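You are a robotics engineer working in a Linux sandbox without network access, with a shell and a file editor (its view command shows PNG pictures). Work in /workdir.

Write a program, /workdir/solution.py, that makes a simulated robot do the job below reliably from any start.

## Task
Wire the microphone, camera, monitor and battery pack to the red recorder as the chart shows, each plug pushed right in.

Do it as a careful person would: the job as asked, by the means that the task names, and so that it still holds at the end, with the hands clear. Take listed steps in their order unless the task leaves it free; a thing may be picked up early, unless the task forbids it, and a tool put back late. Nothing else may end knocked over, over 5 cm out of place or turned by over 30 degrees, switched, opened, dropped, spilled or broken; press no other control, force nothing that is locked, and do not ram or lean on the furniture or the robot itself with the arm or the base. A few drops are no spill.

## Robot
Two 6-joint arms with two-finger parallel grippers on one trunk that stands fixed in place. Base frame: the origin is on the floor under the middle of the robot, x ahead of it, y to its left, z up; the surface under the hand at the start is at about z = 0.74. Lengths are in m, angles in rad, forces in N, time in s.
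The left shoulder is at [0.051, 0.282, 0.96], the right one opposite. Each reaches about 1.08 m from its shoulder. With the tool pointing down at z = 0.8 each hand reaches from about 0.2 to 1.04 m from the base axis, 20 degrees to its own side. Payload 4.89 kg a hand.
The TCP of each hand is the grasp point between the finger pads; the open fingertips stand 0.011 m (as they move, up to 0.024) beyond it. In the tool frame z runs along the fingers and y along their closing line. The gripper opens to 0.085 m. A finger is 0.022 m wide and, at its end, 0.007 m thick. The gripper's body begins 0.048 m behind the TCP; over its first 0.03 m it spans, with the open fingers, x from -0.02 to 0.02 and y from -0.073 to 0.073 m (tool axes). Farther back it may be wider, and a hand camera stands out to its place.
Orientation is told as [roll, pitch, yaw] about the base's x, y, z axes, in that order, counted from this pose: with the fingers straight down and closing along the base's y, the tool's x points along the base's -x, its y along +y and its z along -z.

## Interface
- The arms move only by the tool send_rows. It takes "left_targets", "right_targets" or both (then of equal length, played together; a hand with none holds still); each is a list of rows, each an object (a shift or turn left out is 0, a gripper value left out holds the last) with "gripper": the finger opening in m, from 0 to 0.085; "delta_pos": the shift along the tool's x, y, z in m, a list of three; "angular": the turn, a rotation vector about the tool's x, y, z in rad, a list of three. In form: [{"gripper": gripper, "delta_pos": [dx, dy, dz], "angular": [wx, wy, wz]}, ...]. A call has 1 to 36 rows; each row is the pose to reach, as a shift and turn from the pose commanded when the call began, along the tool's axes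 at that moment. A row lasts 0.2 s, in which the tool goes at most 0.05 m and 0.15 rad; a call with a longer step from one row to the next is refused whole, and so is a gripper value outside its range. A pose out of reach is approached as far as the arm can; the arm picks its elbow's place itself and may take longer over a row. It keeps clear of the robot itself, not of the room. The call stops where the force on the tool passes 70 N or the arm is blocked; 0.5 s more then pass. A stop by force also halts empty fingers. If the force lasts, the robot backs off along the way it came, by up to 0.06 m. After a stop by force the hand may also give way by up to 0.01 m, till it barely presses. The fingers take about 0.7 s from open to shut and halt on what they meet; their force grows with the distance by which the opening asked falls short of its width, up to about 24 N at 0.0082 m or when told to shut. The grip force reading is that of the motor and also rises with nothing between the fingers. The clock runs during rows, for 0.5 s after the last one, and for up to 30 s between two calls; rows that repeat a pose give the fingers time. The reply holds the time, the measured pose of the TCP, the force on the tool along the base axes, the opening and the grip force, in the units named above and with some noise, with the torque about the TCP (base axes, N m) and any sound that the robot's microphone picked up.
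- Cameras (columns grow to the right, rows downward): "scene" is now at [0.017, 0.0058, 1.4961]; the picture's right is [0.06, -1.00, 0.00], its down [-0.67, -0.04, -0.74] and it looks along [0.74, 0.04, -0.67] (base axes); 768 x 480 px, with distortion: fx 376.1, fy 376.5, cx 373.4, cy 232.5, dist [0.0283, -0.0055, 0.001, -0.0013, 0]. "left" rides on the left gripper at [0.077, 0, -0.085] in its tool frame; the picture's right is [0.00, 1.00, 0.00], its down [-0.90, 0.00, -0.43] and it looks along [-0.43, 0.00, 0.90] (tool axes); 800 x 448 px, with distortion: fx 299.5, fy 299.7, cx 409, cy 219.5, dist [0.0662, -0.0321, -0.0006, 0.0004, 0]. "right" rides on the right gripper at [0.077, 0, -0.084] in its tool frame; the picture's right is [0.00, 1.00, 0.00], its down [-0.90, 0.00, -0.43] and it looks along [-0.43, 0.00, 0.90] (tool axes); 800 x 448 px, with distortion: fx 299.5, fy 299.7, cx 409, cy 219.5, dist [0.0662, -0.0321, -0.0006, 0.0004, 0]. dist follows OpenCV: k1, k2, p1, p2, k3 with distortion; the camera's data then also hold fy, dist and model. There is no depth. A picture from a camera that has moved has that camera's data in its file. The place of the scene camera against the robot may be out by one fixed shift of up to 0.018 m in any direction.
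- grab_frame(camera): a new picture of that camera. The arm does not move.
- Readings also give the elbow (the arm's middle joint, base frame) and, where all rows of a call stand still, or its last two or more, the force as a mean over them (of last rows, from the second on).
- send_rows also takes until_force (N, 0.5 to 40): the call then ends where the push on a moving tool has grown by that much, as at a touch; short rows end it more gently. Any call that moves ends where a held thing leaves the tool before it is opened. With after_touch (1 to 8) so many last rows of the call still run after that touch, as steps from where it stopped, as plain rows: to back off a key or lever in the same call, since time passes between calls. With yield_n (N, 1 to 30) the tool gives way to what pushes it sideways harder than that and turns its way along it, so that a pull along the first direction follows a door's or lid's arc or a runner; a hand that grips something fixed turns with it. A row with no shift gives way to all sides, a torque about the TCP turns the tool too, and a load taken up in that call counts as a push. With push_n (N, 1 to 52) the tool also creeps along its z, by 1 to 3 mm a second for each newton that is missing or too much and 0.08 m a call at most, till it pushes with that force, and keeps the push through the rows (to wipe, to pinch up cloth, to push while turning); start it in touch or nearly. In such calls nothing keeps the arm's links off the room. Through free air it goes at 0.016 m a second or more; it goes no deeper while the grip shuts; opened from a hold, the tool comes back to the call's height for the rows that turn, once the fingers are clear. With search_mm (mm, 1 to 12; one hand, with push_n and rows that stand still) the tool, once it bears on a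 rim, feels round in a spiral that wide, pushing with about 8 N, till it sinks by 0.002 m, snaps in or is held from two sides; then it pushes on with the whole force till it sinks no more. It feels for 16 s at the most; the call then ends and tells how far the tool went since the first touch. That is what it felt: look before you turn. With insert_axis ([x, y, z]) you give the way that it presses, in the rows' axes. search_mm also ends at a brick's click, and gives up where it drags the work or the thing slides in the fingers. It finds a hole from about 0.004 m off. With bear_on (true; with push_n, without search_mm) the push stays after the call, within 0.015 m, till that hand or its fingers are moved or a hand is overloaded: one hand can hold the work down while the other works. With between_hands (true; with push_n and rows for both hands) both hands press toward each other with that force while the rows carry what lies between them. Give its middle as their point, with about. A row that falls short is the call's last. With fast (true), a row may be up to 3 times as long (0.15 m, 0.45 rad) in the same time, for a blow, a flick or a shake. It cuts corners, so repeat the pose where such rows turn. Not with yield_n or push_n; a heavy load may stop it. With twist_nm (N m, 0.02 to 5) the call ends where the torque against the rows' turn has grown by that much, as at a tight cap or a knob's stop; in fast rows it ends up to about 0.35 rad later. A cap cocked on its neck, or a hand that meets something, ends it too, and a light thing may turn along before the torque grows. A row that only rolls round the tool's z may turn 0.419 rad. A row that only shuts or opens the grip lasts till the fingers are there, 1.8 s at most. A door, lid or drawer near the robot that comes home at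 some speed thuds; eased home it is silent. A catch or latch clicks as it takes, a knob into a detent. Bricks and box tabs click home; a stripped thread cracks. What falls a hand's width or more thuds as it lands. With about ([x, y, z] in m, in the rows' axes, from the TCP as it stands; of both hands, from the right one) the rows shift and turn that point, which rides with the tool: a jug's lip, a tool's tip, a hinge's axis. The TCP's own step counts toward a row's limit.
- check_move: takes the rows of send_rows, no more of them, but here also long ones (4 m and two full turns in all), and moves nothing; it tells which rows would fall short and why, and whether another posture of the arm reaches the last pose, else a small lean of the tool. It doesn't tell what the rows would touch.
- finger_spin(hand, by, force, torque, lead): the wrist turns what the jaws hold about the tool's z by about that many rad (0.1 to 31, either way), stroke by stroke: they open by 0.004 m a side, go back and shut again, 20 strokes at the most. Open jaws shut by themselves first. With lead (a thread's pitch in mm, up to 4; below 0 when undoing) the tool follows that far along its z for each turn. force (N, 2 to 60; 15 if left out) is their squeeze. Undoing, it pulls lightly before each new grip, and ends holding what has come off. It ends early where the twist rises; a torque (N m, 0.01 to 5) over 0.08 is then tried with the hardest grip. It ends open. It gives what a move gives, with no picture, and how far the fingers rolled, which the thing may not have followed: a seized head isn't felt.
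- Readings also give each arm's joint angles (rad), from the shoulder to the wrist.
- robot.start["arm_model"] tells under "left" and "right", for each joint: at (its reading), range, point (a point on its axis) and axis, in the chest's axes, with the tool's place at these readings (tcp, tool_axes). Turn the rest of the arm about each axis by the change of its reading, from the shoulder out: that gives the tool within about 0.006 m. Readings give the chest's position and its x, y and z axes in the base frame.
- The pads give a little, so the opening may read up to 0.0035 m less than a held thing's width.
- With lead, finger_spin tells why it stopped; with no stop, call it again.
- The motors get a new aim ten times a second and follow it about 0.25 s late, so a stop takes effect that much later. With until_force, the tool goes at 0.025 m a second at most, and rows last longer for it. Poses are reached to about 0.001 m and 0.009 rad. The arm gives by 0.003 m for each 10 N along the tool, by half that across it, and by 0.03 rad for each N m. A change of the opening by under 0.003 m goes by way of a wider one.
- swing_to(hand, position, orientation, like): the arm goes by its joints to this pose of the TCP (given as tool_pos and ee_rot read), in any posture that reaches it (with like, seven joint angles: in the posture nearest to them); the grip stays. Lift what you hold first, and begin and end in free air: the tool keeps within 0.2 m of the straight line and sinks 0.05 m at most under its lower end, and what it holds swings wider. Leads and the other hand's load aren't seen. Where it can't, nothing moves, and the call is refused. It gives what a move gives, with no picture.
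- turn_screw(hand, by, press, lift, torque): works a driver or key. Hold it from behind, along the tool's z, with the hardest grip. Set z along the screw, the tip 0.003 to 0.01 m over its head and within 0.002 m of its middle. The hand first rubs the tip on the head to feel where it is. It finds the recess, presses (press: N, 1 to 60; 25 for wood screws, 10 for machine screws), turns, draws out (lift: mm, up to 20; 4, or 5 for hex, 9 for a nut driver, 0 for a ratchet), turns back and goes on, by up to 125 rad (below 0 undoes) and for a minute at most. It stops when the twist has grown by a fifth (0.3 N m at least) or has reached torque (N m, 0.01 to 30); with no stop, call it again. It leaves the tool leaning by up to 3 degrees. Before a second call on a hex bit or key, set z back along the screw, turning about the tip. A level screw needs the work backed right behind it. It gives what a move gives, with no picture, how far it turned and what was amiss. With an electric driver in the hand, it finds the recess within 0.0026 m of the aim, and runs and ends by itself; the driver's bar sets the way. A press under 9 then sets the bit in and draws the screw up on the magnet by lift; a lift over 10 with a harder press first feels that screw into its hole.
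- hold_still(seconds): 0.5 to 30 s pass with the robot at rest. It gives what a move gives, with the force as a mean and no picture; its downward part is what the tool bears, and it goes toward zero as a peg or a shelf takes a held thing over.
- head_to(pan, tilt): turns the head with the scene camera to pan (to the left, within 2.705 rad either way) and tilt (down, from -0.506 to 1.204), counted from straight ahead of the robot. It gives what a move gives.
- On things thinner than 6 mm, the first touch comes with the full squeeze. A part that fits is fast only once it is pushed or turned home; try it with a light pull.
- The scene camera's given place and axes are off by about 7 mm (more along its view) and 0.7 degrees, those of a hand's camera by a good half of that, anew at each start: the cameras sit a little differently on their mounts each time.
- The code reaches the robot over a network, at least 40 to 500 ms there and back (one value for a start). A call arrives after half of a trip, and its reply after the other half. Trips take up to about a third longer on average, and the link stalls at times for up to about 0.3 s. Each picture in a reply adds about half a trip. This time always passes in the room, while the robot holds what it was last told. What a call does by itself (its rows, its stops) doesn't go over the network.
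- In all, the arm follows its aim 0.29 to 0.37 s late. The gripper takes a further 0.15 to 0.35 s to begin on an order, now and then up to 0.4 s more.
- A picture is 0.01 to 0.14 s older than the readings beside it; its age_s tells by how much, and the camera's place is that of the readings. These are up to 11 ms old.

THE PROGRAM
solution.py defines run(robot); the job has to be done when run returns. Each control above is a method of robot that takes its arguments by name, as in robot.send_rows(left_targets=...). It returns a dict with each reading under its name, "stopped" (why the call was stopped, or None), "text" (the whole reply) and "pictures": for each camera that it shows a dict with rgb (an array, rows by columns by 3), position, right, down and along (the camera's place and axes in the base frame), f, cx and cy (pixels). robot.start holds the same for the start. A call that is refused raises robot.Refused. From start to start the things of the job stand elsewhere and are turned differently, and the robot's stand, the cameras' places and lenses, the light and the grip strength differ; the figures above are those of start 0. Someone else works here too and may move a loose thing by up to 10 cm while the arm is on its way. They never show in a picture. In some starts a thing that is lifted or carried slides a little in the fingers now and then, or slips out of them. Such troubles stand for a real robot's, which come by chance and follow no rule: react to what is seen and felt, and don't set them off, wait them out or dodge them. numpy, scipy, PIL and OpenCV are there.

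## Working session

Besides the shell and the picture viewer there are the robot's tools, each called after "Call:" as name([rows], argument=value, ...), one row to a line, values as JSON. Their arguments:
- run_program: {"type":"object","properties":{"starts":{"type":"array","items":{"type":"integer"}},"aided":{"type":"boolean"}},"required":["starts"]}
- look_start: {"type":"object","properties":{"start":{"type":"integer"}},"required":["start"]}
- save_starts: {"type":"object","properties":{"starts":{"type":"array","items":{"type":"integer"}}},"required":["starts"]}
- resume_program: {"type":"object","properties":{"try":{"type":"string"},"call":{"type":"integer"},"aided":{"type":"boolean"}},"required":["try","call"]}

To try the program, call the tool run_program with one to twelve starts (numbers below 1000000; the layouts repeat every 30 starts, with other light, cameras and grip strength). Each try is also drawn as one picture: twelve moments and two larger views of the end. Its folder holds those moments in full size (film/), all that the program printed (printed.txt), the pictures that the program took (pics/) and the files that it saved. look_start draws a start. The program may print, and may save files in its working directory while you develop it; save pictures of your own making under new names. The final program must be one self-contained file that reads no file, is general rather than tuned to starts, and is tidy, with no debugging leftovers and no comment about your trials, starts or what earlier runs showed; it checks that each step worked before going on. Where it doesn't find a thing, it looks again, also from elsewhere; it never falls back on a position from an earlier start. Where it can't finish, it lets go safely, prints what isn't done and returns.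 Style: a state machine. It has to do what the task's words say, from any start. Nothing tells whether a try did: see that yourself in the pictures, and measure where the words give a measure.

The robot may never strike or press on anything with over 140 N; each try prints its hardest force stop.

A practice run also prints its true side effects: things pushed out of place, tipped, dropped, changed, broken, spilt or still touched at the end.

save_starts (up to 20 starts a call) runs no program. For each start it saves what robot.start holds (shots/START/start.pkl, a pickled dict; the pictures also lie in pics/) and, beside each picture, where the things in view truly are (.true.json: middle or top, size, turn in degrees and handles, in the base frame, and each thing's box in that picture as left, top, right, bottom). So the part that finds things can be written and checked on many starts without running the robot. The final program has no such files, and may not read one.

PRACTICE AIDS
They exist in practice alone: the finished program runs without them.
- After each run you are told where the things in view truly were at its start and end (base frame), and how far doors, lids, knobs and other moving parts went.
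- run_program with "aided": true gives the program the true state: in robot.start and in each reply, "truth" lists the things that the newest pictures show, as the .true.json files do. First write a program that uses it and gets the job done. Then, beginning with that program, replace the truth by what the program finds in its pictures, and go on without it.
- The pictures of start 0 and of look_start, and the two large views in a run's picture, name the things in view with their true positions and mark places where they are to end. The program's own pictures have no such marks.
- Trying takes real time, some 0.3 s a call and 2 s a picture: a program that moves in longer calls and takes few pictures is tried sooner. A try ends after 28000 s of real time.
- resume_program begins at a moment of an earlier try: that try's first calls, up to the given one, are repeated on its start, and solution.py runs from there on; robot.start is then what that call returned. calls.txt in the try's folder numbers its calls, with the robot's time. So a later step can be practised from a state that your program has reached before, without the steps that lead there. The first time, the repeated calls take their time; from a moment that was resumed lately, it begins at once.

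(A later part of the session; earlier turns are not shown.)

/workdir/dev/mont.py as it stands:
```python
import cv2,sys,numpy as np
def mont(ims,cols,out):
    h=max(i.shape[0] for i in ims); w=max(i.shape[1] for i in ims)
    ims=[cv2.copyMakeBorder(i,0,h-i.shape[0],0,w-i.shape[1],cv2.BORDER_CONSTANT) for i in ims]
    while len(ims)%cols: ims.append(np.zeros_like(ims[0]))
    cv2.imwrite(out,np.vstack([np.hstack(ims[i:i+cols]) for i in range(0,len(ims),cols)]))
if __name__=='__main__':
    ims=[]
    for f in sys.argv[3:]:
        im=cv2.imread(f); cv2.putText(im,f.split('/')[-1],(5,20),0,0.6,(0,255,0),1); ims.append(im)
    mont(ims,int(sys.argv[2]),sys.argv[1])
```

View /workdir/view/a.png

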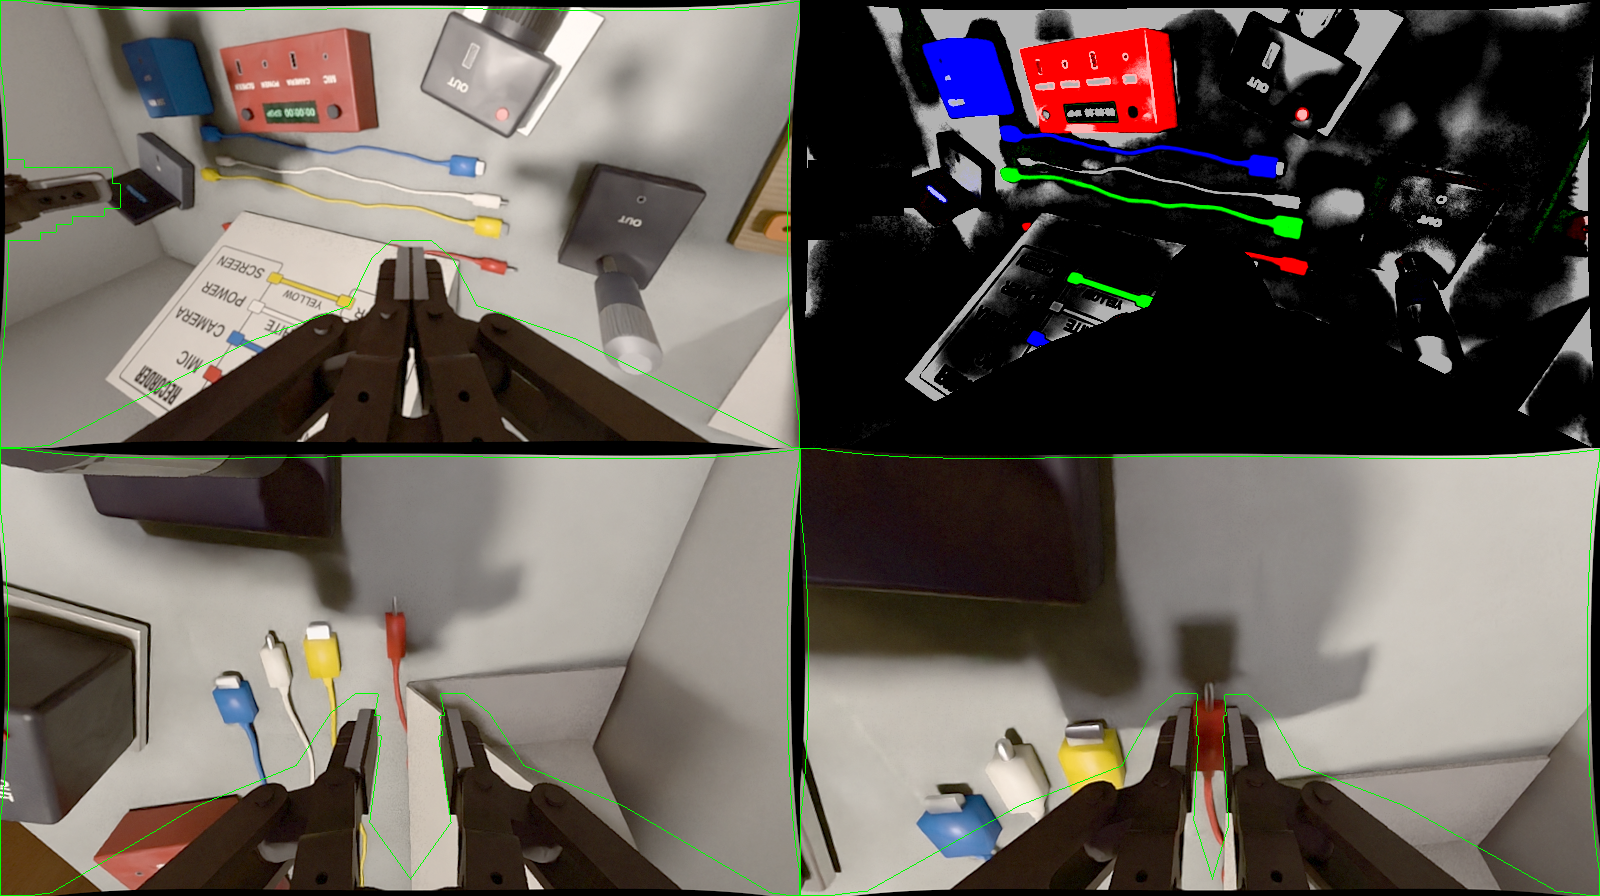

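```bash
cd /workdir; ls src dev data; wc -l src/*; cat src/a_head.py src/b_arm.py
```

```text
data:
cal0.pkl
cal1.pkl
cal10.pkl
cal11.pkl
cal12.pkl
cal13.pkl
cal14.pkl
cal15.pkl
cal16.pkl
cal17.pkl
cal18.pkl
cal19.pkl
cal2.pkl
cal20.pkl
cal21.pkl
cal22.pkl
cal23.pkl
cal24.pkl
cal25.pkl
cal26.pkl
cal27.pkl
cal28.pkl
cal29.pkl
cal3.pkl
cal4.pkl
cal5.pkl
cal6.pkl
cal7.pkl
cal8.pkl
cal9.pkl
charts.pkl
m0.pkl
m1.pkl
m10.pkl
m11.pkl
m12.pkl
m13.pkl
m14.pkl
m15.pkl
m16.pkl
m17.pkl
m18.pkl
m19.pkl
m2.pkl
m20.pkl
m21.pkl
m22.pkl
m23.pkl
m24.pkl
m25.pkl
m26.pkl
m27.pkl
m28.pkl
m29.pkl
m3.pkl
m4.pkl
m5.pkl
m6.pkl
m7.pkl
m8.pkl
m9.pkl
mean.pkl
truth.pkl

dev:
base.py
cal.py
cal6.pkl
chart0.py
chart1.py
data.py
ex.py
fake.py
kin0.py
lib.py
mkall.py
mkcal.py
mktruth.py
mkx.sh
mont.py
ortho.py
ortho2.py
show.sh
show2.py
sv.py
t1.py
t2.py
t3.py
t4.py
t5.py
t6.py
t7.py
tab.py
tab.txt
vis.py
x1.py
x2.py
x3.py
x4.py
x5.py
x6.py
xbase.py

src:
a_head.py
b_arm.py
c_route.py
d_view.py
f_robot.py
  154 src/a_head.py
  104 src/b_arm.py
  130 src/c_route.py
  174 src/d_view.py
   82 src/f_robot.py
  644 total
"""Wire the microphone, camera, monitor and battery pack to the red recorder.

The program surveys the table with both hand cameras, then runs a state machine
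that takes one plug at a time: look, plan, grasp, carry, insert, let go, check.
"""
import itertools
from dataclasses import dataclass, field, replace

import cv2
import numpy as np
from scipy.ndimage import map_coordinates
from scipy.optimize import least_squares, minimize
from scipy.spatial import cKDTree
from scipy.spatial.transform import Rotation

HANDS = ("left", "right")
SIDE = {"left": 1.0, "right": -1.0}
OTHER = {"left": "right", "right": "left"}
AHEAD, LEFT, UP = np.eye(3)
TABLE = 0.74


class Trouble(Exception):
    """A step did not go as it should."""


# ------------------------------------------------------------------ the things

@dataclass(frozen=True)
class LeadKind:
    length: float   # of the cable between the plugs
    width: float    # of the plug's body
    tip: float      # length of the metal tip

    @property
    def flat(self):
        return self.width > THICK


THICK, BODY, RELIEF = 0.013, 0.030, 0.010
LEADS = {
    "blue": LeadKind(0.40, 0.021, 0.009),
    "yellow": LeadKind(0.47, 0.021, 0.009),
    "white": LeadKind(0.41, 0.013, 0.010),
    "red": LeadKind(0.47, 0.013, 0.014),
}


@dataclass(frozen=True)
class Socket:
    device: str
    label: str
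    colour: str
    u: float
    v: float

    def __str__(self):
        return f"{self.colour} plug in {self.device} {self.label}"


# The chart's wiring.  The flat plugs go first: the hand must lean along the
# recorder's row of sockets for them, while round ones go in from any side.
WIRING = {
    "blue": (Socket("recorder", "CAMERA", "blue", -0.023, -0.028),
             Socket("camera", "OUT", "blue", 0.013, 0.009)),
    "yellow": (Socket("recorder", "SCREEN", "yellow", 0.069, -0.028),
               Socket("monitor", "IN", "yellow", 0.0, -0.037)),
    "white": (Socket("recorder", "POWER", "white", 0.023, -0.028),
              Socket("battery", "OUT", "white", 0.0, -0.026)),
    "red": (Socket("recorder", "MIC", "red", -0.069, -0.028),
            Socket("microphone", "OUT", "red", 0.0, -0.036)),
}
SOCKETS = [socket for pair in WIRING.values() for socket in pair]

# Each device in its own axes (u along its labels, v away from its front): the
# height of the face with the sockets, and boxes (u0, u1, v0, v1, top) round it.
FACE = {"recorder": 0.0455, "camera": 0.0795, "battery": 0.0615,
        "microphone": 0.0275, "monitor": 0.0275}
SOLIDS = {
    "recorder": [(-0.100, 0.100, -0.052, 0.052, 0.046), (-0.085, 0.085, 0.017, 0.039, 0.055)],
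    "camera": [(-0.058, 0.058, -0.055, 0.055, 0.008), (-0.045, 0.043, -0.011, 0.050, 0.082),
               (-0.028, 0.028, -0.056, -0.011, 0.072)],
    "battery": [(-0.040, 0.040, -0.052, 0.052, 0.062)],
    "microphone": [(-0.042, 0.042, -0.055, 0.055, 0.028), (-0.020, 0.020, 0.012, 0.052, 0.161)],
    "monitor": [(-0.062, 0.062, -0.055, 0.055, 0.028), (-0.062, 0.062, 0.022, 0.058, 0.111)],
}
CHART_WIDTH, CHART_SLOPE, CHART_DEPTH = 0.42, 0.305, 0.195
CHART_LEAN = np.radians(30)


# -------------------------------------------------------------------- geometry

def unit(v):
    v = np.asarray(v, float)
    return v / np.linalg.norm(v, axis=-1, keepdims=True)


def turn(axis, angle):
    """Rotation matrices about an axis, for one angle or an array of them."""
    return Rotation.from_rotvec(np.asarray(axis) * np.asarray(angle)[..., None]).as_matrix()


def frame(z, x):
    """Axes with the given z and an x as near as can be to the given one."""
    z = unit(z)
    x = unit(x - z * np.sum(x * z, -1, keepdims=True))
    return np.stack([x, np.cross(z, x), z], -1)


def angle_between(a, b):
    """Angle of the rotation that takes axes a to axes b."""
    return np.arccos(np.clip((np.sum(a * b, (-1, -2)) - 1) / 2, -1, 1))


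@dataclass(frozen=True)
class Pose:
    """A place p and axes R; both may be stacks."""
    p: np.ndarray
    R: np.ndarray

    def __getitem__(self, index):
        return Pose(self.p[index], self.R[index])

    def __matmul__(self, other):
        return Pose(self.p + (self.R @ other.p[..., None])[..., 0], self.R @ other.R)

    def inverse(self):
        back = np.swapaxes(self.R, -1, -2)
        return Pose(-(back @ self.p[..., None])[..., 0], back)

    def shifted(self, step):
        p = self.p + step
        return Pose(p, np.broadcast_to(self.R, p.shape + (3,)))

    def points(self, local):
        return self.p[..., None, :] + np.asarray(local) @ np.swapaxes(self.R, -1, -2)

    def local(self, points):
        return (np.asarray(points) - self.p) @ self.R


def stack(poses):
    return Pose(np.concatenate([np.reshape(pose.p, (-1, 3)) for pose in poses]),
                np.concatenate([np.reshape(pose.R, (-1, 3, 3)) for pose in poses]))


def on_table(x, y, yaw):
    return Pose(np.array([x, y, TABLE]), turn(UP, yaw))


def yaw_of(direction):
    return np.arctan2(direction[..., 1], direction[..., 0])


# ---------------------------------------------------------- the arms as solids

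FINGERS_DOWN = np.diag([-1.0, 1.0, -1.0])
ARM_BASE = np.array([0.06, 0.42, 0.96])
UPPER_ARM, FOREARM, WRIST_OFFSET, WRIST_LINK, HAND_LENGTH = 0.425, 0.392, 0.134, 0.1, 0.242
FINGERTIP = 0.0235
ROLL_LIMIT = 2.88


def mirror(hand):
    return np.array([1.0, SIDE[hand], 1.0])


def tilted(hand, p, about_x, about_y, about_z):
    """A tool pose given in degrees for the left hand, mirrored for the right."""
    R = Rotation.from_euler("zxy", [about_z, about_x, about_y], degrees=True).as_matrix()
    m = mirror(hand)
    return Pose(np.asarray(p) * m, R @ FINGERS_DOWN * np.outer(m, m))


class Posture:
    """The arm's links for a stack of tool places and tool directions."""

    def __init__(self, hand, p, z):
        self.m = mirror(hand)
        z = z * self.m
        wrist = p * self.m - HAND_LENGTH * z - ARM_BASE
        radius = np.maximum(np.hypot(wrist[:, 0], wrist[:, 1]), 0.2)
        swing = yaw_of(wrist) + np.arcsin(WRIST_OFFSET / radius)
        self.out = np.column_stack([np.cos(swing), np.sin(swing), 0 * swing])
        self.across = np.cross(UP, self.out)
        self.z, self.wrist = z, wrist
        self.neutral_x = unit(np.cross(self.across, z))
        self.link = wrist + WRIST_LINK * self.neutral_x
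        x, height = np.sum(self.link * self.out, 1), self.link[:, 2]
        self.span = np.hypot(x, height)
        cos_bend = (self.span ** 2 - UPPER_ARM ** 2 - FOREARM ** 2) / (2 * UPPER_ARM * FOREARM)
        bend = np.arccos(np.clip(cos_bend, -1, 1))
        lift = np.arctan2(x, height) - np.arctan2(FOREARM * np.sin(bend),
                                                  UPPER_ARM + FOREARM * np.cos(bend))
        self.elbow = UPPER_ARM * (np.sin(lift)[:, None] * self.out + np.cos(lift)[:, None] * UP)
        # Room, in m, left to the stretched and folded elbow and to the straight wrist.
        self.room = np.minimum.reduce([UPPER_ARM + FOREARM - 0.004 - self.span, self.span - 0.25,
                                       0.2 * (0.92 - np.abs(np.sum(z * self.across, 1)))])

    def roll_of(self, R):
        x = R[..., 0] * self.m
        return np.arctan2(np.sum(x * np.cross(self.z, self.neutral_x), 1),
                          np.sum(x * self.neutral_x, 1))

    def axes_at(self, roll):
        x = (np.cos(roll)[:, None] * self.neutral_x
             + np.sin(roll)[:, None] * np.cross(self.z, self.neutral_x))
        return frame(self.z * self.m, x * self.m)

    def balls(self):
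        """Centres and radii of balls that cover the links up to the wrist."""
        across, link = self.across, self.link
        fore_end = link + 0.127 * across
        balls = [(t * self.elbow - 0.138 * across, 0.065) for t in (0.7, 1.0)]
        balls += [(self.elbow, 0.07)]
        balls += [(self.elbow + t * (fore_end - self.elbow), 0.05) for t in np.linspace(0.2, 1, 7)]
        balls += [(link + t * across, 0.046) for t in (0.15, 0.065, 0.0)]
        balls += [(link + t * self.neutral_x, 0.045) for t in (0.025, -0.05)]
        centres = np.stack([centre for centre, _ in balls], 1)
        return (centres + ARM_BASE) * self.m, np.array([radius for _, radius in balls])


def hand_balls(opening):
    """Balls (x, y, z, radius) that cover the gripper, in tool axes."""
    half = opening / 2
    finger = [(x, half + y, z, r) for x in (-0.006, 0.006)
              for y, z, r in ((0.003, 0.019, 0.005), (0.005, 0.008, 0.007), (0.006, -0.004, 0.007))]
    finger += [(0, 0.6 * half + 0.018, -0.022, 0.016), (0, 0.4 * half + 0.030, -0.046, 0.019),
               (0, 0.048, -0.070, 0.020)]
    body = [(0, 0, -0.062, 0.026), (0, 0, -0.09, 0.038), (-0.036, 0, -0.102, 0.022)]
    body += [(0, 0, z, 0.043) for z in np.linspace(-0.125, -0.275, 5)]
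    camera = [(0.082, 0, -0.100, 0.021), (0.056, 0, -0.114, 0.014)]
    return np.array(finger + [(x, -y, z, r) for x, y, z, r in finger] + body + camera)


FINGER_BALLS = np.r_[0:6, 9:15]


def plug_balls(kind):
    """Balls that cover a plug, in its axes: z toward the tip, y across its width."""
    side = (kind.width - THICK) / 2
    balls = [(0, y, z, 0.0068) for y in {-side, side} for z in (-0.009, 0, 0.009)]
    return np.array(balls + [(0, 0, BODY / 2 + kind.tip - 0.003, 0.003), (0, 0, -0.021, 0.004)])


def placed(pose, balls):
    return np.column_stack([pose.points(balls[:, :3]), balls[:, 3]])


def arm_balls(hand, poses, tool):
    """Centres and radii of the balls on tool and arm, and the room left to the joints."""
    posture = Posture(hand, poses.p, poses.R[..., 2])
    centres, radii = posture.balls()
    room = np.minimum(posture.room, 0.1 * (ROLL_LIMIT - np.abs(posture.roll_of(poses.R))))
    return (np.concatenate([poses.points(tool[:, :3]), centres], 1),
            np.concatenate([tool[:, 3], radii]), room)
```

```bash
cd /workdir; cat src/c_route.py src/d_view.py
```

```text
# ------------------------------------------------------- obstacles and routes

ROW_SHIFT, ROW_TURN = 0.045, 0.14


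def box(pose, low, high):
    low, high = np.array(low, float), np.array(high, float)
    return Pose(pose.points([(low + high) / 2])[0], pose.R), (high - low) / 2


def box_distance(solid, points):
    pose, half = solid
    beyond = np.abs(pose.local(points)) - half
    return np.linalg.norm(np.maximum(beyond, 0), axis=-1) + np.minimum(beyond.max(-1), 0)


def device_boxes(name, pose):
    return [box(pose, (u0, v0, 0), (u1, v1, top)) for u0, u1, v0, v1, top in SOLIDS[name]]


def chart_panel(chart):
    """Axes on the chart's face, at its foot: x to the right, y up the slope, z outward."""
    return chart @ Pose(np.zeros(3), turn(AHEAD, np.pi / 2 - CHART_LEAN))


def chart_boxes(chart):
    half = CHART_WIDTH / 2
    return [box(chart_panel(chart), (-half, 0, -0.06), (half, CHART_SLOPE, 0)),
            box(chart, (-half, 0.11, 0), (half, CHART_DEPTH, 0.19))]


@dataclass
class Obstacles:
    boxes: list
    balls: np.ndarray = field(default_factory=lambda: np.zeros((0, 4)))
    cables: np.ndarray = field(default_factory=lambda: np.zeros((0, 3)))

    def clearance(self, centres, radii):
        """Least distance of each set of balls to anything hard."""
        gap = np.full(centres.shape[:-1], np.inf)
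        for solid in self.boxes:
            gap = np.minimum(gap, box_distance(solid, centres))
        if len(self.balls):
            distance, nearest = cKDTree(self.balls[:, :3]).query(centres, distance_upper_bound=0.2)
            gap = np.minimum(gap, distance - np.append(self.balls[:, 3], 0)[nearest])
        return (gap - radii).min(-1)

    def cable_clearance(self, centres, radii):
        if not len(self.cables):
            return np.full(len(centres), np.inf)
        return (cKDTree(self.cables).query(centres, distance_upper_bound=0.12)[0] - radii).min(-1)


def to_coordinates(hand, pose):
    """Place, lean from the vertical and wrist roll: straight lines in these suit the arm."""
    one = stack([pose])
    z = pose.R[:, 2]
    lean = z[:2] * np.arccos(np.clip(-z[2], -1, 1)) / max(np.hypot(*z[:2]), 1e-9)
    return np.r_[pose.p, lean, Posture(hand, one.p, one.R[..., 2]).roll_of(one.R)]


def from_coordinates(hand, c):
    lean = np.hypot(c[:, 3], c[:, 4])
    z = np.column_stack([c[:, 3:5] * np.sinc(lean / np.pi)[:, None], -np.cos(lean)])
    return Pose(c[:, :3], Posture(hand, c[:, :3], z).axes_at(c[:, 5]))


def along_corners(corners, steps):
    t = np.linspace(0, 1, steps, endpoint=False)[:, None]
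    legs = corners[..., :-1, None, :] + t * np.diff(corners, axis=-2)[..., None, :]
    return np.concatenate([legs.reshape(*corners.shape[:-2], -1, 6), corners[..., -1:, :]], -2)


def rows_between(poses):
    """The share of a row that each step of a path takes."""
    return np.maximum(np.linalg.norm(np.diff(poses.p, axis=-2), axis=-1) / ROW_SHIFT,
                      angle_between(poses.R[..., 1:, :, :], poses.R[..., :-1, :, :]) / ROW_TURN)


def find_route(hand, start, goal, tool, obstacles, tether=None):
    """A dense path of tool poses that is short and keeps well clear, or None.

    A tether (place, length) keeps the fingertips within a cable's length of a place.
    """
    a, b = to_coordinates(hand, start), to_coordinates(hand, goal)

    def judge(vias, steps):
        ends = np.broadcast_to(a, (len(vias), 1, 6)), np.broadcast_to(b, (len(vias), 1, 6))
        c = along_corners(np.concatenate([ends[0], vias, ends[1]], 1), steps)
        poses = from_coordinates(hand, c.reshape(-1, 6))
        centres, radii, room = arm_balls(hand, poses, tool)
        gap = obstacles.clearance(centres, radii)
        pain = 30 * np.exp(np.minimum(-gap / 0.009, 8)) + 30 * np.exp(np.minimum(-room / 0.002, 8))
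        pain += 8 * np.exp(np.minimum(-obstacles.cable_clearance(centres, radii) / 0.015, 1))
        if tether:
            tips = poses.p + FINGERTIP * poses.R[..., 2]
            pain += 3000 * np.maximum(np.linalg.norm(tips - tether[0], axis=1) - tether[1], 0)
        shape = c.shape[:2]
        poses = Pose(poses.p.reshape(*shape, 3), poses.R.reshape(*shape, 3, 3))
        pain = pain.reshape(shape)
        cost = np.sum(rows_between(poses) * (1 + np.maximum(pain[:, 1:], pain[:, :-1])), 1)
        return cost, gap.reshape(shape), room.reshape(shape), poses

    rng = np.random.default_rng(0)
    straight = a + np.array([[0.25], [0.75]]) * (b - a)
    for rise in (0.04, 0.12, 0.2):
        middle = straight + [-rise / 3, 0, rise, 0, 0, 0]
        spread = np.tile(np.array([0.5, 0.5, 0.7, 2, 2, 1]) * rise + 0.2 * np.abs(b - a), (2, 1))
        best = straight
        for _ in range(5):
            vias = np.concatenate([[best], middle + spread * rng.standard_normal((50, 2, 6))])
            elite = vias[np.argsort(judge(vias, 9)[0])[:8]]
            best, middle, spread = elite[0], elite.mean(0), 0.3 * spread + 0.8 * elite.std(0)
        _, gap, room, poses = (value[0] for value in judge(best[None], 60))
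        if (gap.min() >= min(0.004, gap[0] - 0.001, gap[-1] - 0.001)
                and room.min() >= min(0, room[0] - 0.001)):
            return poses
    return None


def straight_path(*corners):
    """A dense path through poses, straight from each to the next."""
    t = np.linspace(0, 1, 41)
    legs = []
    for a, b in zip(corners, corners[1:]):
        rotation = Rotation.from_matrix(a.R.T @ b.R).as_rotvec()
        legs.append(Pose(a.p + t[:, None] * (b.p - a.p), a.R @ turn(rotation, t)))
    return stack(legs)


# --------------------------------------------------------------------- pictures

# Outline of one finger in tool axes: its distance from the middle, as a share of
# half the opening plus a constant, and its place along the tool.
FINGER_OUTLINE = np.array([(1, -0.0005, 0.026), (1, 0.0090, 0.026), (1, 0.0160, 0.012),
                           (1, 0.0200, -0.016), (0.7, 0.045, -0.030), (0, 0.085, -0.068),
                           (0, 0.0, -0.068), (0, 0.0, -0.048), (1, -0.0005, -0.030)])


def blur(image, sigma):
    return cv2.GaussianBlur(image, (0, 0), sigma)


def ramp(value, low, high):
    return np.clip((value - low) / (high - low), 0, 1)


class View:
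    """A hand camera's picture, undistorted, with the robot's own parts masked."""

    def __init__(self, hand, picture, tool, opening, arms):
        self.hand, self.tool, self.opening, self.arms = hand, tool, opening, arms
        self.K = np.array([[picture["f"], 0, picture["cx"] - 0.5],
                           [0, picture["fy"], picture["cy"] - 0.5], [0, 0, 1]])
        self.size = picture["rgb"].shape[1::-1]
        maps = cv2.initUndistortRectifyMap(self.K, np.array(picture["dist"], float), None, self.K,
                                           self.size, cv2.CV_32FC1)
        self.raw = cv2.remap(np.asarray(picture["rgb"], np.uint8), *maps, cv2.INTER_CUBIC)
        self.inside = ((np.minimum(*maps) > 2) & (maps[0] < self.size[0] - 3)
                       & (maps[1] < self.size[1] - 3))
        axes = np.column_stack([picture["right"], picture["down"], picture["along"]])
        self.nominal = self.camera = Pose(np.array(picture["position"], float), axes)
        self.balance = np.ones(3)
        self.mask_robot()

    def calibrate(self, mount):
        self.camera, self.balance = mount.corrected(self), mount.balance
        self.mask_robot()
        return self

    def project(self, points):
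        q = self.camera.local(points) @ self.K.T
        return q[..., :2] / np.maximum(q[..., 2:], 1e-3), q[..., 2]

    def rays(self, step):
        """Unit directions through the middles of blocks of step by step pixels."""
        u, v = np.meshgrid(*(np.arange(0, n, step) + (step - 1) / 2 for n in self.size))
        return unit(np.dstack([u, v, np.ones_like(u)]) @ (self.camera.R @ np.linalg.inv(self.K)).T)

    def mask_robot(self):
        offsets, radii = self.arms[:, :3] - self.camera.p, self.arms[:, 3] + 0.006
        reach = np.sqrt(np.maximum(np.sum(offsets ** 2, 1) - radii ** 2, 1e-4))
        hit = (self.rays(8) @ offsets.T > reach).any(-1).astype(np.uint8)
        hit = cv2.resize(hit, self.size, interpolation=cv2.INTER_NEAREST)
        share, constant, z = FINGER_OUTLINE.T
        for side, x in itertools.product((-1, 1), (-0.011, 0, 0.011)):
            outline = np.column_stack([x + 0 * z, side * (share * self.opening / 2 + constant), z])
            cv2.fillPoly(hit, [np.int32(self.project(self.tool.points(outline))[0].round())], 1)
        self.clear = self.inside & (hit == 0)

    def rgb(self):
        return self.raw / self.balance.astype(np.float32)

    def table_colour(self):
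        rays = self.rays(4)
        spots = self.camera.p + rays * (TABLE - self.camera.p[2]) / np.minimum(rays[..., 2:], -1e-3)
        near = np.linalg.norm(spots - [0.85, -0.03, TABLE], axis=-1) < 0.3
        colours = self.raw[::4, ::4][near & self.clear[::4, ::4]].astype(float)
        colours = colours[(colours.min(1) > 0.6 * colours.max(1)) & (colours.max(1) < 250)]
        return colours[colours.sum(1) > np.median(colours.sum(1))]

    def tint(self, colour):
        """How much each pixel looks like a lead of this colour, from 0 to 1."""
        r, g, b = cv2.split(self.rgb())
        if colour == "red":
            return ramp((r - g - np.abs(g - b)) / (r + 25), 0.10, 0.34)
        if colour == "blue":
            return ramp((b - np.maximum(r, g)) / (b + 25), 0.05, 0.25)
        if colour == "yellow":
            return ramp((g - b - np.abs(r - g)) / (g + 60), 0.06, 0.24)
        palest = np.minimum(np.minimum(r, g), b)
        grey = cv2.resize(np.uint8(np.clip(g, 0, 255)), None, fx=0.25, fy=0.25,
                          interpolation=cv2.INTER_AREA)
        around = cv2.resize(cv2.medianBlur(grey, 15), self.size).astype(np.float32)
        return ramp((palest + 10) / (around + 10), 1.02, 1.16)

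    def on_plane(self, image, plane, pitch, shape):
        """The image laid on a grid in a plane's x and y, and how well each cell is seen."""
        grid = np.column_stack([pitch * plane.R[:, :2], plane.p - self.camera.p])
        homography = self.K @ self.camera.R.T @ grid
        flags = cv2.INTER_LINEAR | cv2.WARP_INVERSE_MAP
        laid = cv2.warpPerspective(image, homography, shape, flags=flags)
        seen = cv2.warpPerspective(self.clear.astype(np.float32), homography, shape, flags=flags)
        i, j = np.arange(shape[0]), np.arange(shape[1])[:, None]
        depth = homography[2, 0] * i + homography[2, 1] * j + homography[2, 2]
        height = max(plane.local(self.camera.p)[2], 0)
        cell = np.maximum(depth, 1e-3) ** 3 / (height + 1e-6) / (self.K[0, 0] * 0.001) ** 2
        return laid, np.float32((seen > 0.99) * (depth > 0.02) / (0.5 + cell) ** 2)


# ------------------------------------------------------------------ calibration

@dataclass
class Mount:
    """How a hand's camera really sits, and its colour cast."""
    shift: np.ndarray
    twist: np.ndarray
    offset: np.ndarray
    balance: np.ndarray = field(default_factory=lambda: np.ones(3))

    def corrected(self, view):
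        return Pose(view.nominal.p + view.tool.R @ self.shift + self.offset,
                    view.nominal.R @ Rotation.from_rotvec(self.twist).as_matrix())


class Matches:
    """Features that were recognised in two views."""

    def __init__(self, views):
        self.views = views
        sift = cv2.SIFT_create(1500, contrastThreshold=0.02, enable_precise_upscale=True)
        rays, looks = [], []
        for view in views:
            grey = cv2.createCLAHE(2.0, (8, 4)).apply(cv2.cvtColor(view.raw, cv2.COLOR_RGB2GRAY))
            points, look = sift.detectAndCompute(grey, view.clear.astype(np.uint8))
            rays.append(np.array([(*point.pt, 1) for point in points]) @ np.linalg.inv(view.K).T)
            looks.append(np.sqrt(look / look.sum(1, keepdims=True)))
        found = [(i, j, rays[i][best.queryIdx], rays[j][best.trainIdx])
                 for i, j in itertools.combinations(range(len(views)), 2)
                 for best, second in cv2.BFMatcher().knnMatch(looks[i], looks[j], k=2)
                 if best.distance < 0.75 * second.distance]
        self.i, self.j, self.a, self.b = (np.array(column) for column in zip(*found))

    def intersect(self, cameras):
        """Each feature's place, and by how many pixels its two rays miss each other."""
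        first, second = cameras[self.i], cameras[self.j]
        a, b = (first.R @ self.a[..., None])[..., 0], (second.R @ self.b[..., None])[..., 0]
        base, normal = second.p - first.p, np.cross(a, b)
        slopes = np.hstack([(np.cross(b, base)[:, None] @ first.R)[:, 0, :2],
                            (np.cross(base, a)[:, None] @ second.R)[:, 0, :2]])
        miss = self.views[0].K[0, 0] * np.sum(normal * base, 1) / np.linalg.norm(slopes, axis=1)
        depth = np.sum(np.cross(base, b) * normal, 1) / np.sum(normal ** 2, 1)
        places = first.p + depth[:, None] * a
        return np.where((depth > 0.15)[:, None], places, np.nan), miss


def find_mounts(views):
    """Calibrate both cameras so that the views agree; also gives the features' places."""
    matches = Matches(views)
    spread = np.repeat([0.005, 0.01, 0.005, 0.01, 0.002], 3)

    def mounts(x):
        return {"left": Mount(x[0:3], x[3:6], -x[12:] / 2),
                "right": Mount(x[6:9], x[9:12], x[12:] / 2)}

    def intersect(x):
        return matches.intersect(stack([mounts(x)[view.hand].corrected(view) for view in views]))

    x = np.zeros(15)
    for tolerance in (12, 3, 1.2):
        places, miss = intersect(x)
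        good = (np.abs(miss) < tolerance) & (places[:, 2] > -0.2) & (places[:, 2] < TABLE + 0.23)
        if good.sum() < 80:
            raise Trouble("the survey pictures have too little in common")
        x = least_squares(lambda x: np.r_[intersect(x)[1][good], 0.3 * x / spread], x,
                          loss="soft_l1", f_scale=0.3, x_scale=spread).x
    result = mounts(x)
    for hand, mount in result.items():
        colours = np.concatenate([view.table_colour() for view in views if view.hand == hand])
        mount.balance = np.median(colours / colours.mean(1, keepdims=True), 0)
    places, miss = intersect(x)
    return result, places[good & (np.abs(miss) < 0.7)]
```

```bash
cd /workdir; cat src/f_robot.py dev/lib.py dev/data.py dev/mkx.sh dev/xbase.py
```

```text
# -------------------------------------------------------------------- the robot

class Arms:
    """Moves the hands along paths in the base frame and keeps the newest readings."""

    def __init__(self, robot):
        self.robot = robot
        self.reading = robot.start

    def pose(self, hand):
        R = Rotation.from_euler("xyz", self.reading[f"{hand}_ee_rot"]).as_matrix() @ FINGERS_DOWN
        return Pose(np.array(self.reading[f"{hand}_tool_pos"], float), R)

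    def opening(self, hand):
        return self.reading[f"{hand}_gripper_width"]

    def force(self, hand):
        return np.array(self.reading.get(f"{hand}_mean force", self.reading[f"{hand}_ft_force"]))

    def send(self, rows, **options):
        targets = {f"{hand}_targets": hand_rows for hand, hand_rows in rows.items()}
        try:
            self.reading = self.robot.send_rows(**targets, **options)
        except self.robot.Refused as refusal:
            raise Trouble(f"a move was refused: {refusal}") from refusal
        return self.reading["stopped"]

    def rows_to(self, hand, poses, opening):
        steps = self.pose(hand).inverse() @ poses
        rows = [{"delta_pos": p.tolist(), "angular": w.tolist()}
                for p, w in zip(steps.p, Rotation.from_matrix(steps.R).as_rotvec())]
        return rows if opening is None else [dict(row, gripper=opening) for row in rows]

    def follow(self, paths, opening=None, pace=1.0, settle=0, **options):
        """Play dense paths, one a hand; returns why the move stopped, or None."""
        progress = {hand: np.r_[0, np.cumsum(rows_between(path))] for hand, path in paths.items()}
        count = max(1, int(np.ceil(max(s[-1] for s in progress.values()) / pace / 0.93)))
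        shares = np.minimum(np.arange(1, count + settle + 1) / count, 1)
        for part in np.array_split(shares, int(np.ceil(len(shares) / 36))):
            poses = {hand: path_at(path, progress[hand], part) for hand, path in paths.items()}
            stopped = self.send({hand: self.rows_to(hand, poses[hand], opening) for hand in paths},
                                **options)
            if stopped:
                return stopped
        for hand, path in paths.items():
            if np.linalg.norm(self.pose(hand).p - path.p[-1]) > 0.015:
                return f"the {hand} hand fell short"
        return None

    def line(self, hand, *goals, **options):
        return self.follow({hand: straight_path(self.pose(hand), *goals)}, **options)

    def line_exactly(self, hand, goal, **options):
        """A straight move, followed up until the readings agree with the goal."""
        stopped = self.line(hand, goal, settle=1, **options)
        for _ in range(2):
            if stopped or np.linalg.norm(self.pose(hand).p - goal.p) < 0.0008:
                break
            stopped = self.line(hand, goal, settle=1)
        return stopped

    def grip(self, hand, opening):
        self.send({hand: [{"gripper": opening}]})
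        return self.opening(hand)

    def rest(self, hand, rows=3):
        """Stand still for a moment and give the mean force on the tool."""
        self.send({hand: [{}] * rows})
        return self.force(hand)


def path_at(path, progress, shares):
    index = np.interp(shares * progress[-1], progress + 1e-9 * np.arange(len(progress)),
                      np.arange(len(progress)))
    index[shares >= 1] = len(progress) - 1
    low = np.minimum(index.astype(int), len(progress) - 2)
    t = index - low
    a, b = path[low], path[low + 1]
    rotation = Rotation.from_matrix(np.swapaxes(a.R, 1, 2) @ b.R).as_rotvec()
    return Pose(a.p + t[:, None] * (b.p - a.p), a.R @ turn(rotation, t))


import glob
for _f in sorted(glob.glob('/workdir/src/[a-y]_*.py')): exec(compile(open(_f).read(),_f,'exec'))
import pickle,time
np.set_printoptions(precision=3,suppress=True,linewidth=160)
# after lib.py: survey views of a layout
import glob,sys; sys.path.insert(0,'/workdir/dev')
from mont import mont
TRUTH=pickle.load(open('/workdir/data/truth.pkl','rb')); exec(open('/workdir/dev/xbase.py').read())
class _R: pass
def mkview(f,hand):
    r,l=pickle.load(open(f,'rb')); ro=_R(); ro.start=l; A=Arms(ro); balls=[]
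    for h in HANDS:
        c,rad,_=arm_balls(h,stack([A.pose(h)]),hand_balls(A.opening(h)) if h!=hand else np.zeros((0,4))); balls.append(np.column_stack([c[0],rad]))
    return View(hand,r['pictures'][hand],A.pose(hand),A.opening(hand),np.concatenate(balls))
def rawviews(s):
    d=glob.glob(f'/workdir/runs/01[123]_start{s+30}')[0]
    return [mkview(f'{d}/{h[0].upper()}{i}.pkl',h) for h in HANDS for i in range(6)]
def survey(s):
    V=rawviews(s); M,X=pickle.load(open(f'/workdir/data/m{s}.pkl','rb'))
    return [v.calibrate(Mount(*M[v.hand])) for v in V],X
def bgr(v,g=0.75): return np.ascontiguousarray((255*(v.raw/255.)**g).astype(np.uint8)[...,::-1])
#!/bin/bash
cd /workdir; (cat src/[a-y]_*.py; python3 -c "import pickle;print('TRUTH =',pickle.load(open('data/truth.pkl','rb')))"; cat dev/xbase.py dev/$1.py) > solution.py; python3 -c "import solution"
import pickle,time
np.set_printoptions(precision=3,suppress=True,linewidth=160)
def layout_of(robot):
    k=np.r_[robot.start['left_tool_pos'],robot.start['right_tool_pos']]
    return min(TRUTH,key=lambda s:np.linalg.norm(k-TRUTH[s]['key']))
def true_plug(t,name):
    x,y,z,yaw=t[name]; a=np.array([-np.sin(np.radians(yaw)),np.cos(np.radians(yaw)),0])*(1 if name[-1]=='L' else -1)
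    kind=LEADS[name[:-1]]
    return Pose(np.array([x,y,max(z,0.7465)])-a*(kind.tip-RELIEF)/2,frame(a,UP))
def true_boxes(t):
    B=[]
    for n in SOLIDS:
        if n in t: B+=device_boxes(n,on_table(t[n][0],t[n][1],np.radians(t[n][2])))
    c=t['chart']; chart=on_table(c[0],c[1],np.radians(c[2])); O=Pose(np.zeros(3),np.eye(3))
    room=[box(O,(c[0]+0.19,-1,0),(2,1,2)),box(O,(0,-2,0),(2,c[1]-0.57,2)),box(O,(c[0]-0.05,c[1]+0.46,0),(2,2,1.01)),box(O,(c[0]-0.36,c[1]+0.46,0),(2,2,0.78))]
    return B,chart_boxes(chart),room,box(O,(c[0]-0.37,-1,0),(2,2,TABLE)),chart
def xgrasps(plug,kind,pitches,yaws,rolls,flips=(0,1)):
    g=np.array(list(itertools.product(pitches,yaws,rolls,flips)),float); a=np.radians(g)
    R=plug.R@turn(AHEAD,a[:,1])@turn(UP,a[:,2])@turn(LEFT,-a[:,0])@turn(UP,g[:,3]*np.pi)
    op=kind.width+0.014
    F=plug.p+np.outer(0.003*np.cos(a[:,0]),plug.R[:,2]); F[:,2]=TABLE+0.001+0.011*np.abs(R[:,2,0])+(op/2+0.007)*np.abs(R[:,2,1])
    return Pose(F-FINGERTIP*R[...,2],R),g,op
class XA(Arms):
    def snap(s,cam,name):
        r=s.robot.grab_frame(camera=cam); pickle.dump((r,s.reading),open(f'{name}.pkl','wb')); return r
    def go(s,h,goal,tool,obs,opening=None,tether=None,**kw):
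        path=find_route(h,s.pose(h),goal,tool,obs,tether)
        if path is None: print('NO ROUTE',h,goal.p); raise Trouble('no route')
        st=s.follow({h:path},opening,**kw)
        if st: print('STOP',h,st)
    def other(s,h):
        c,r,_=arm_balls(OTHER[h],stack([s.pose(OTHER[h])]),hand_balls(s.opening(OTHER[h]))); return np.column_stack([c[0],r])
```

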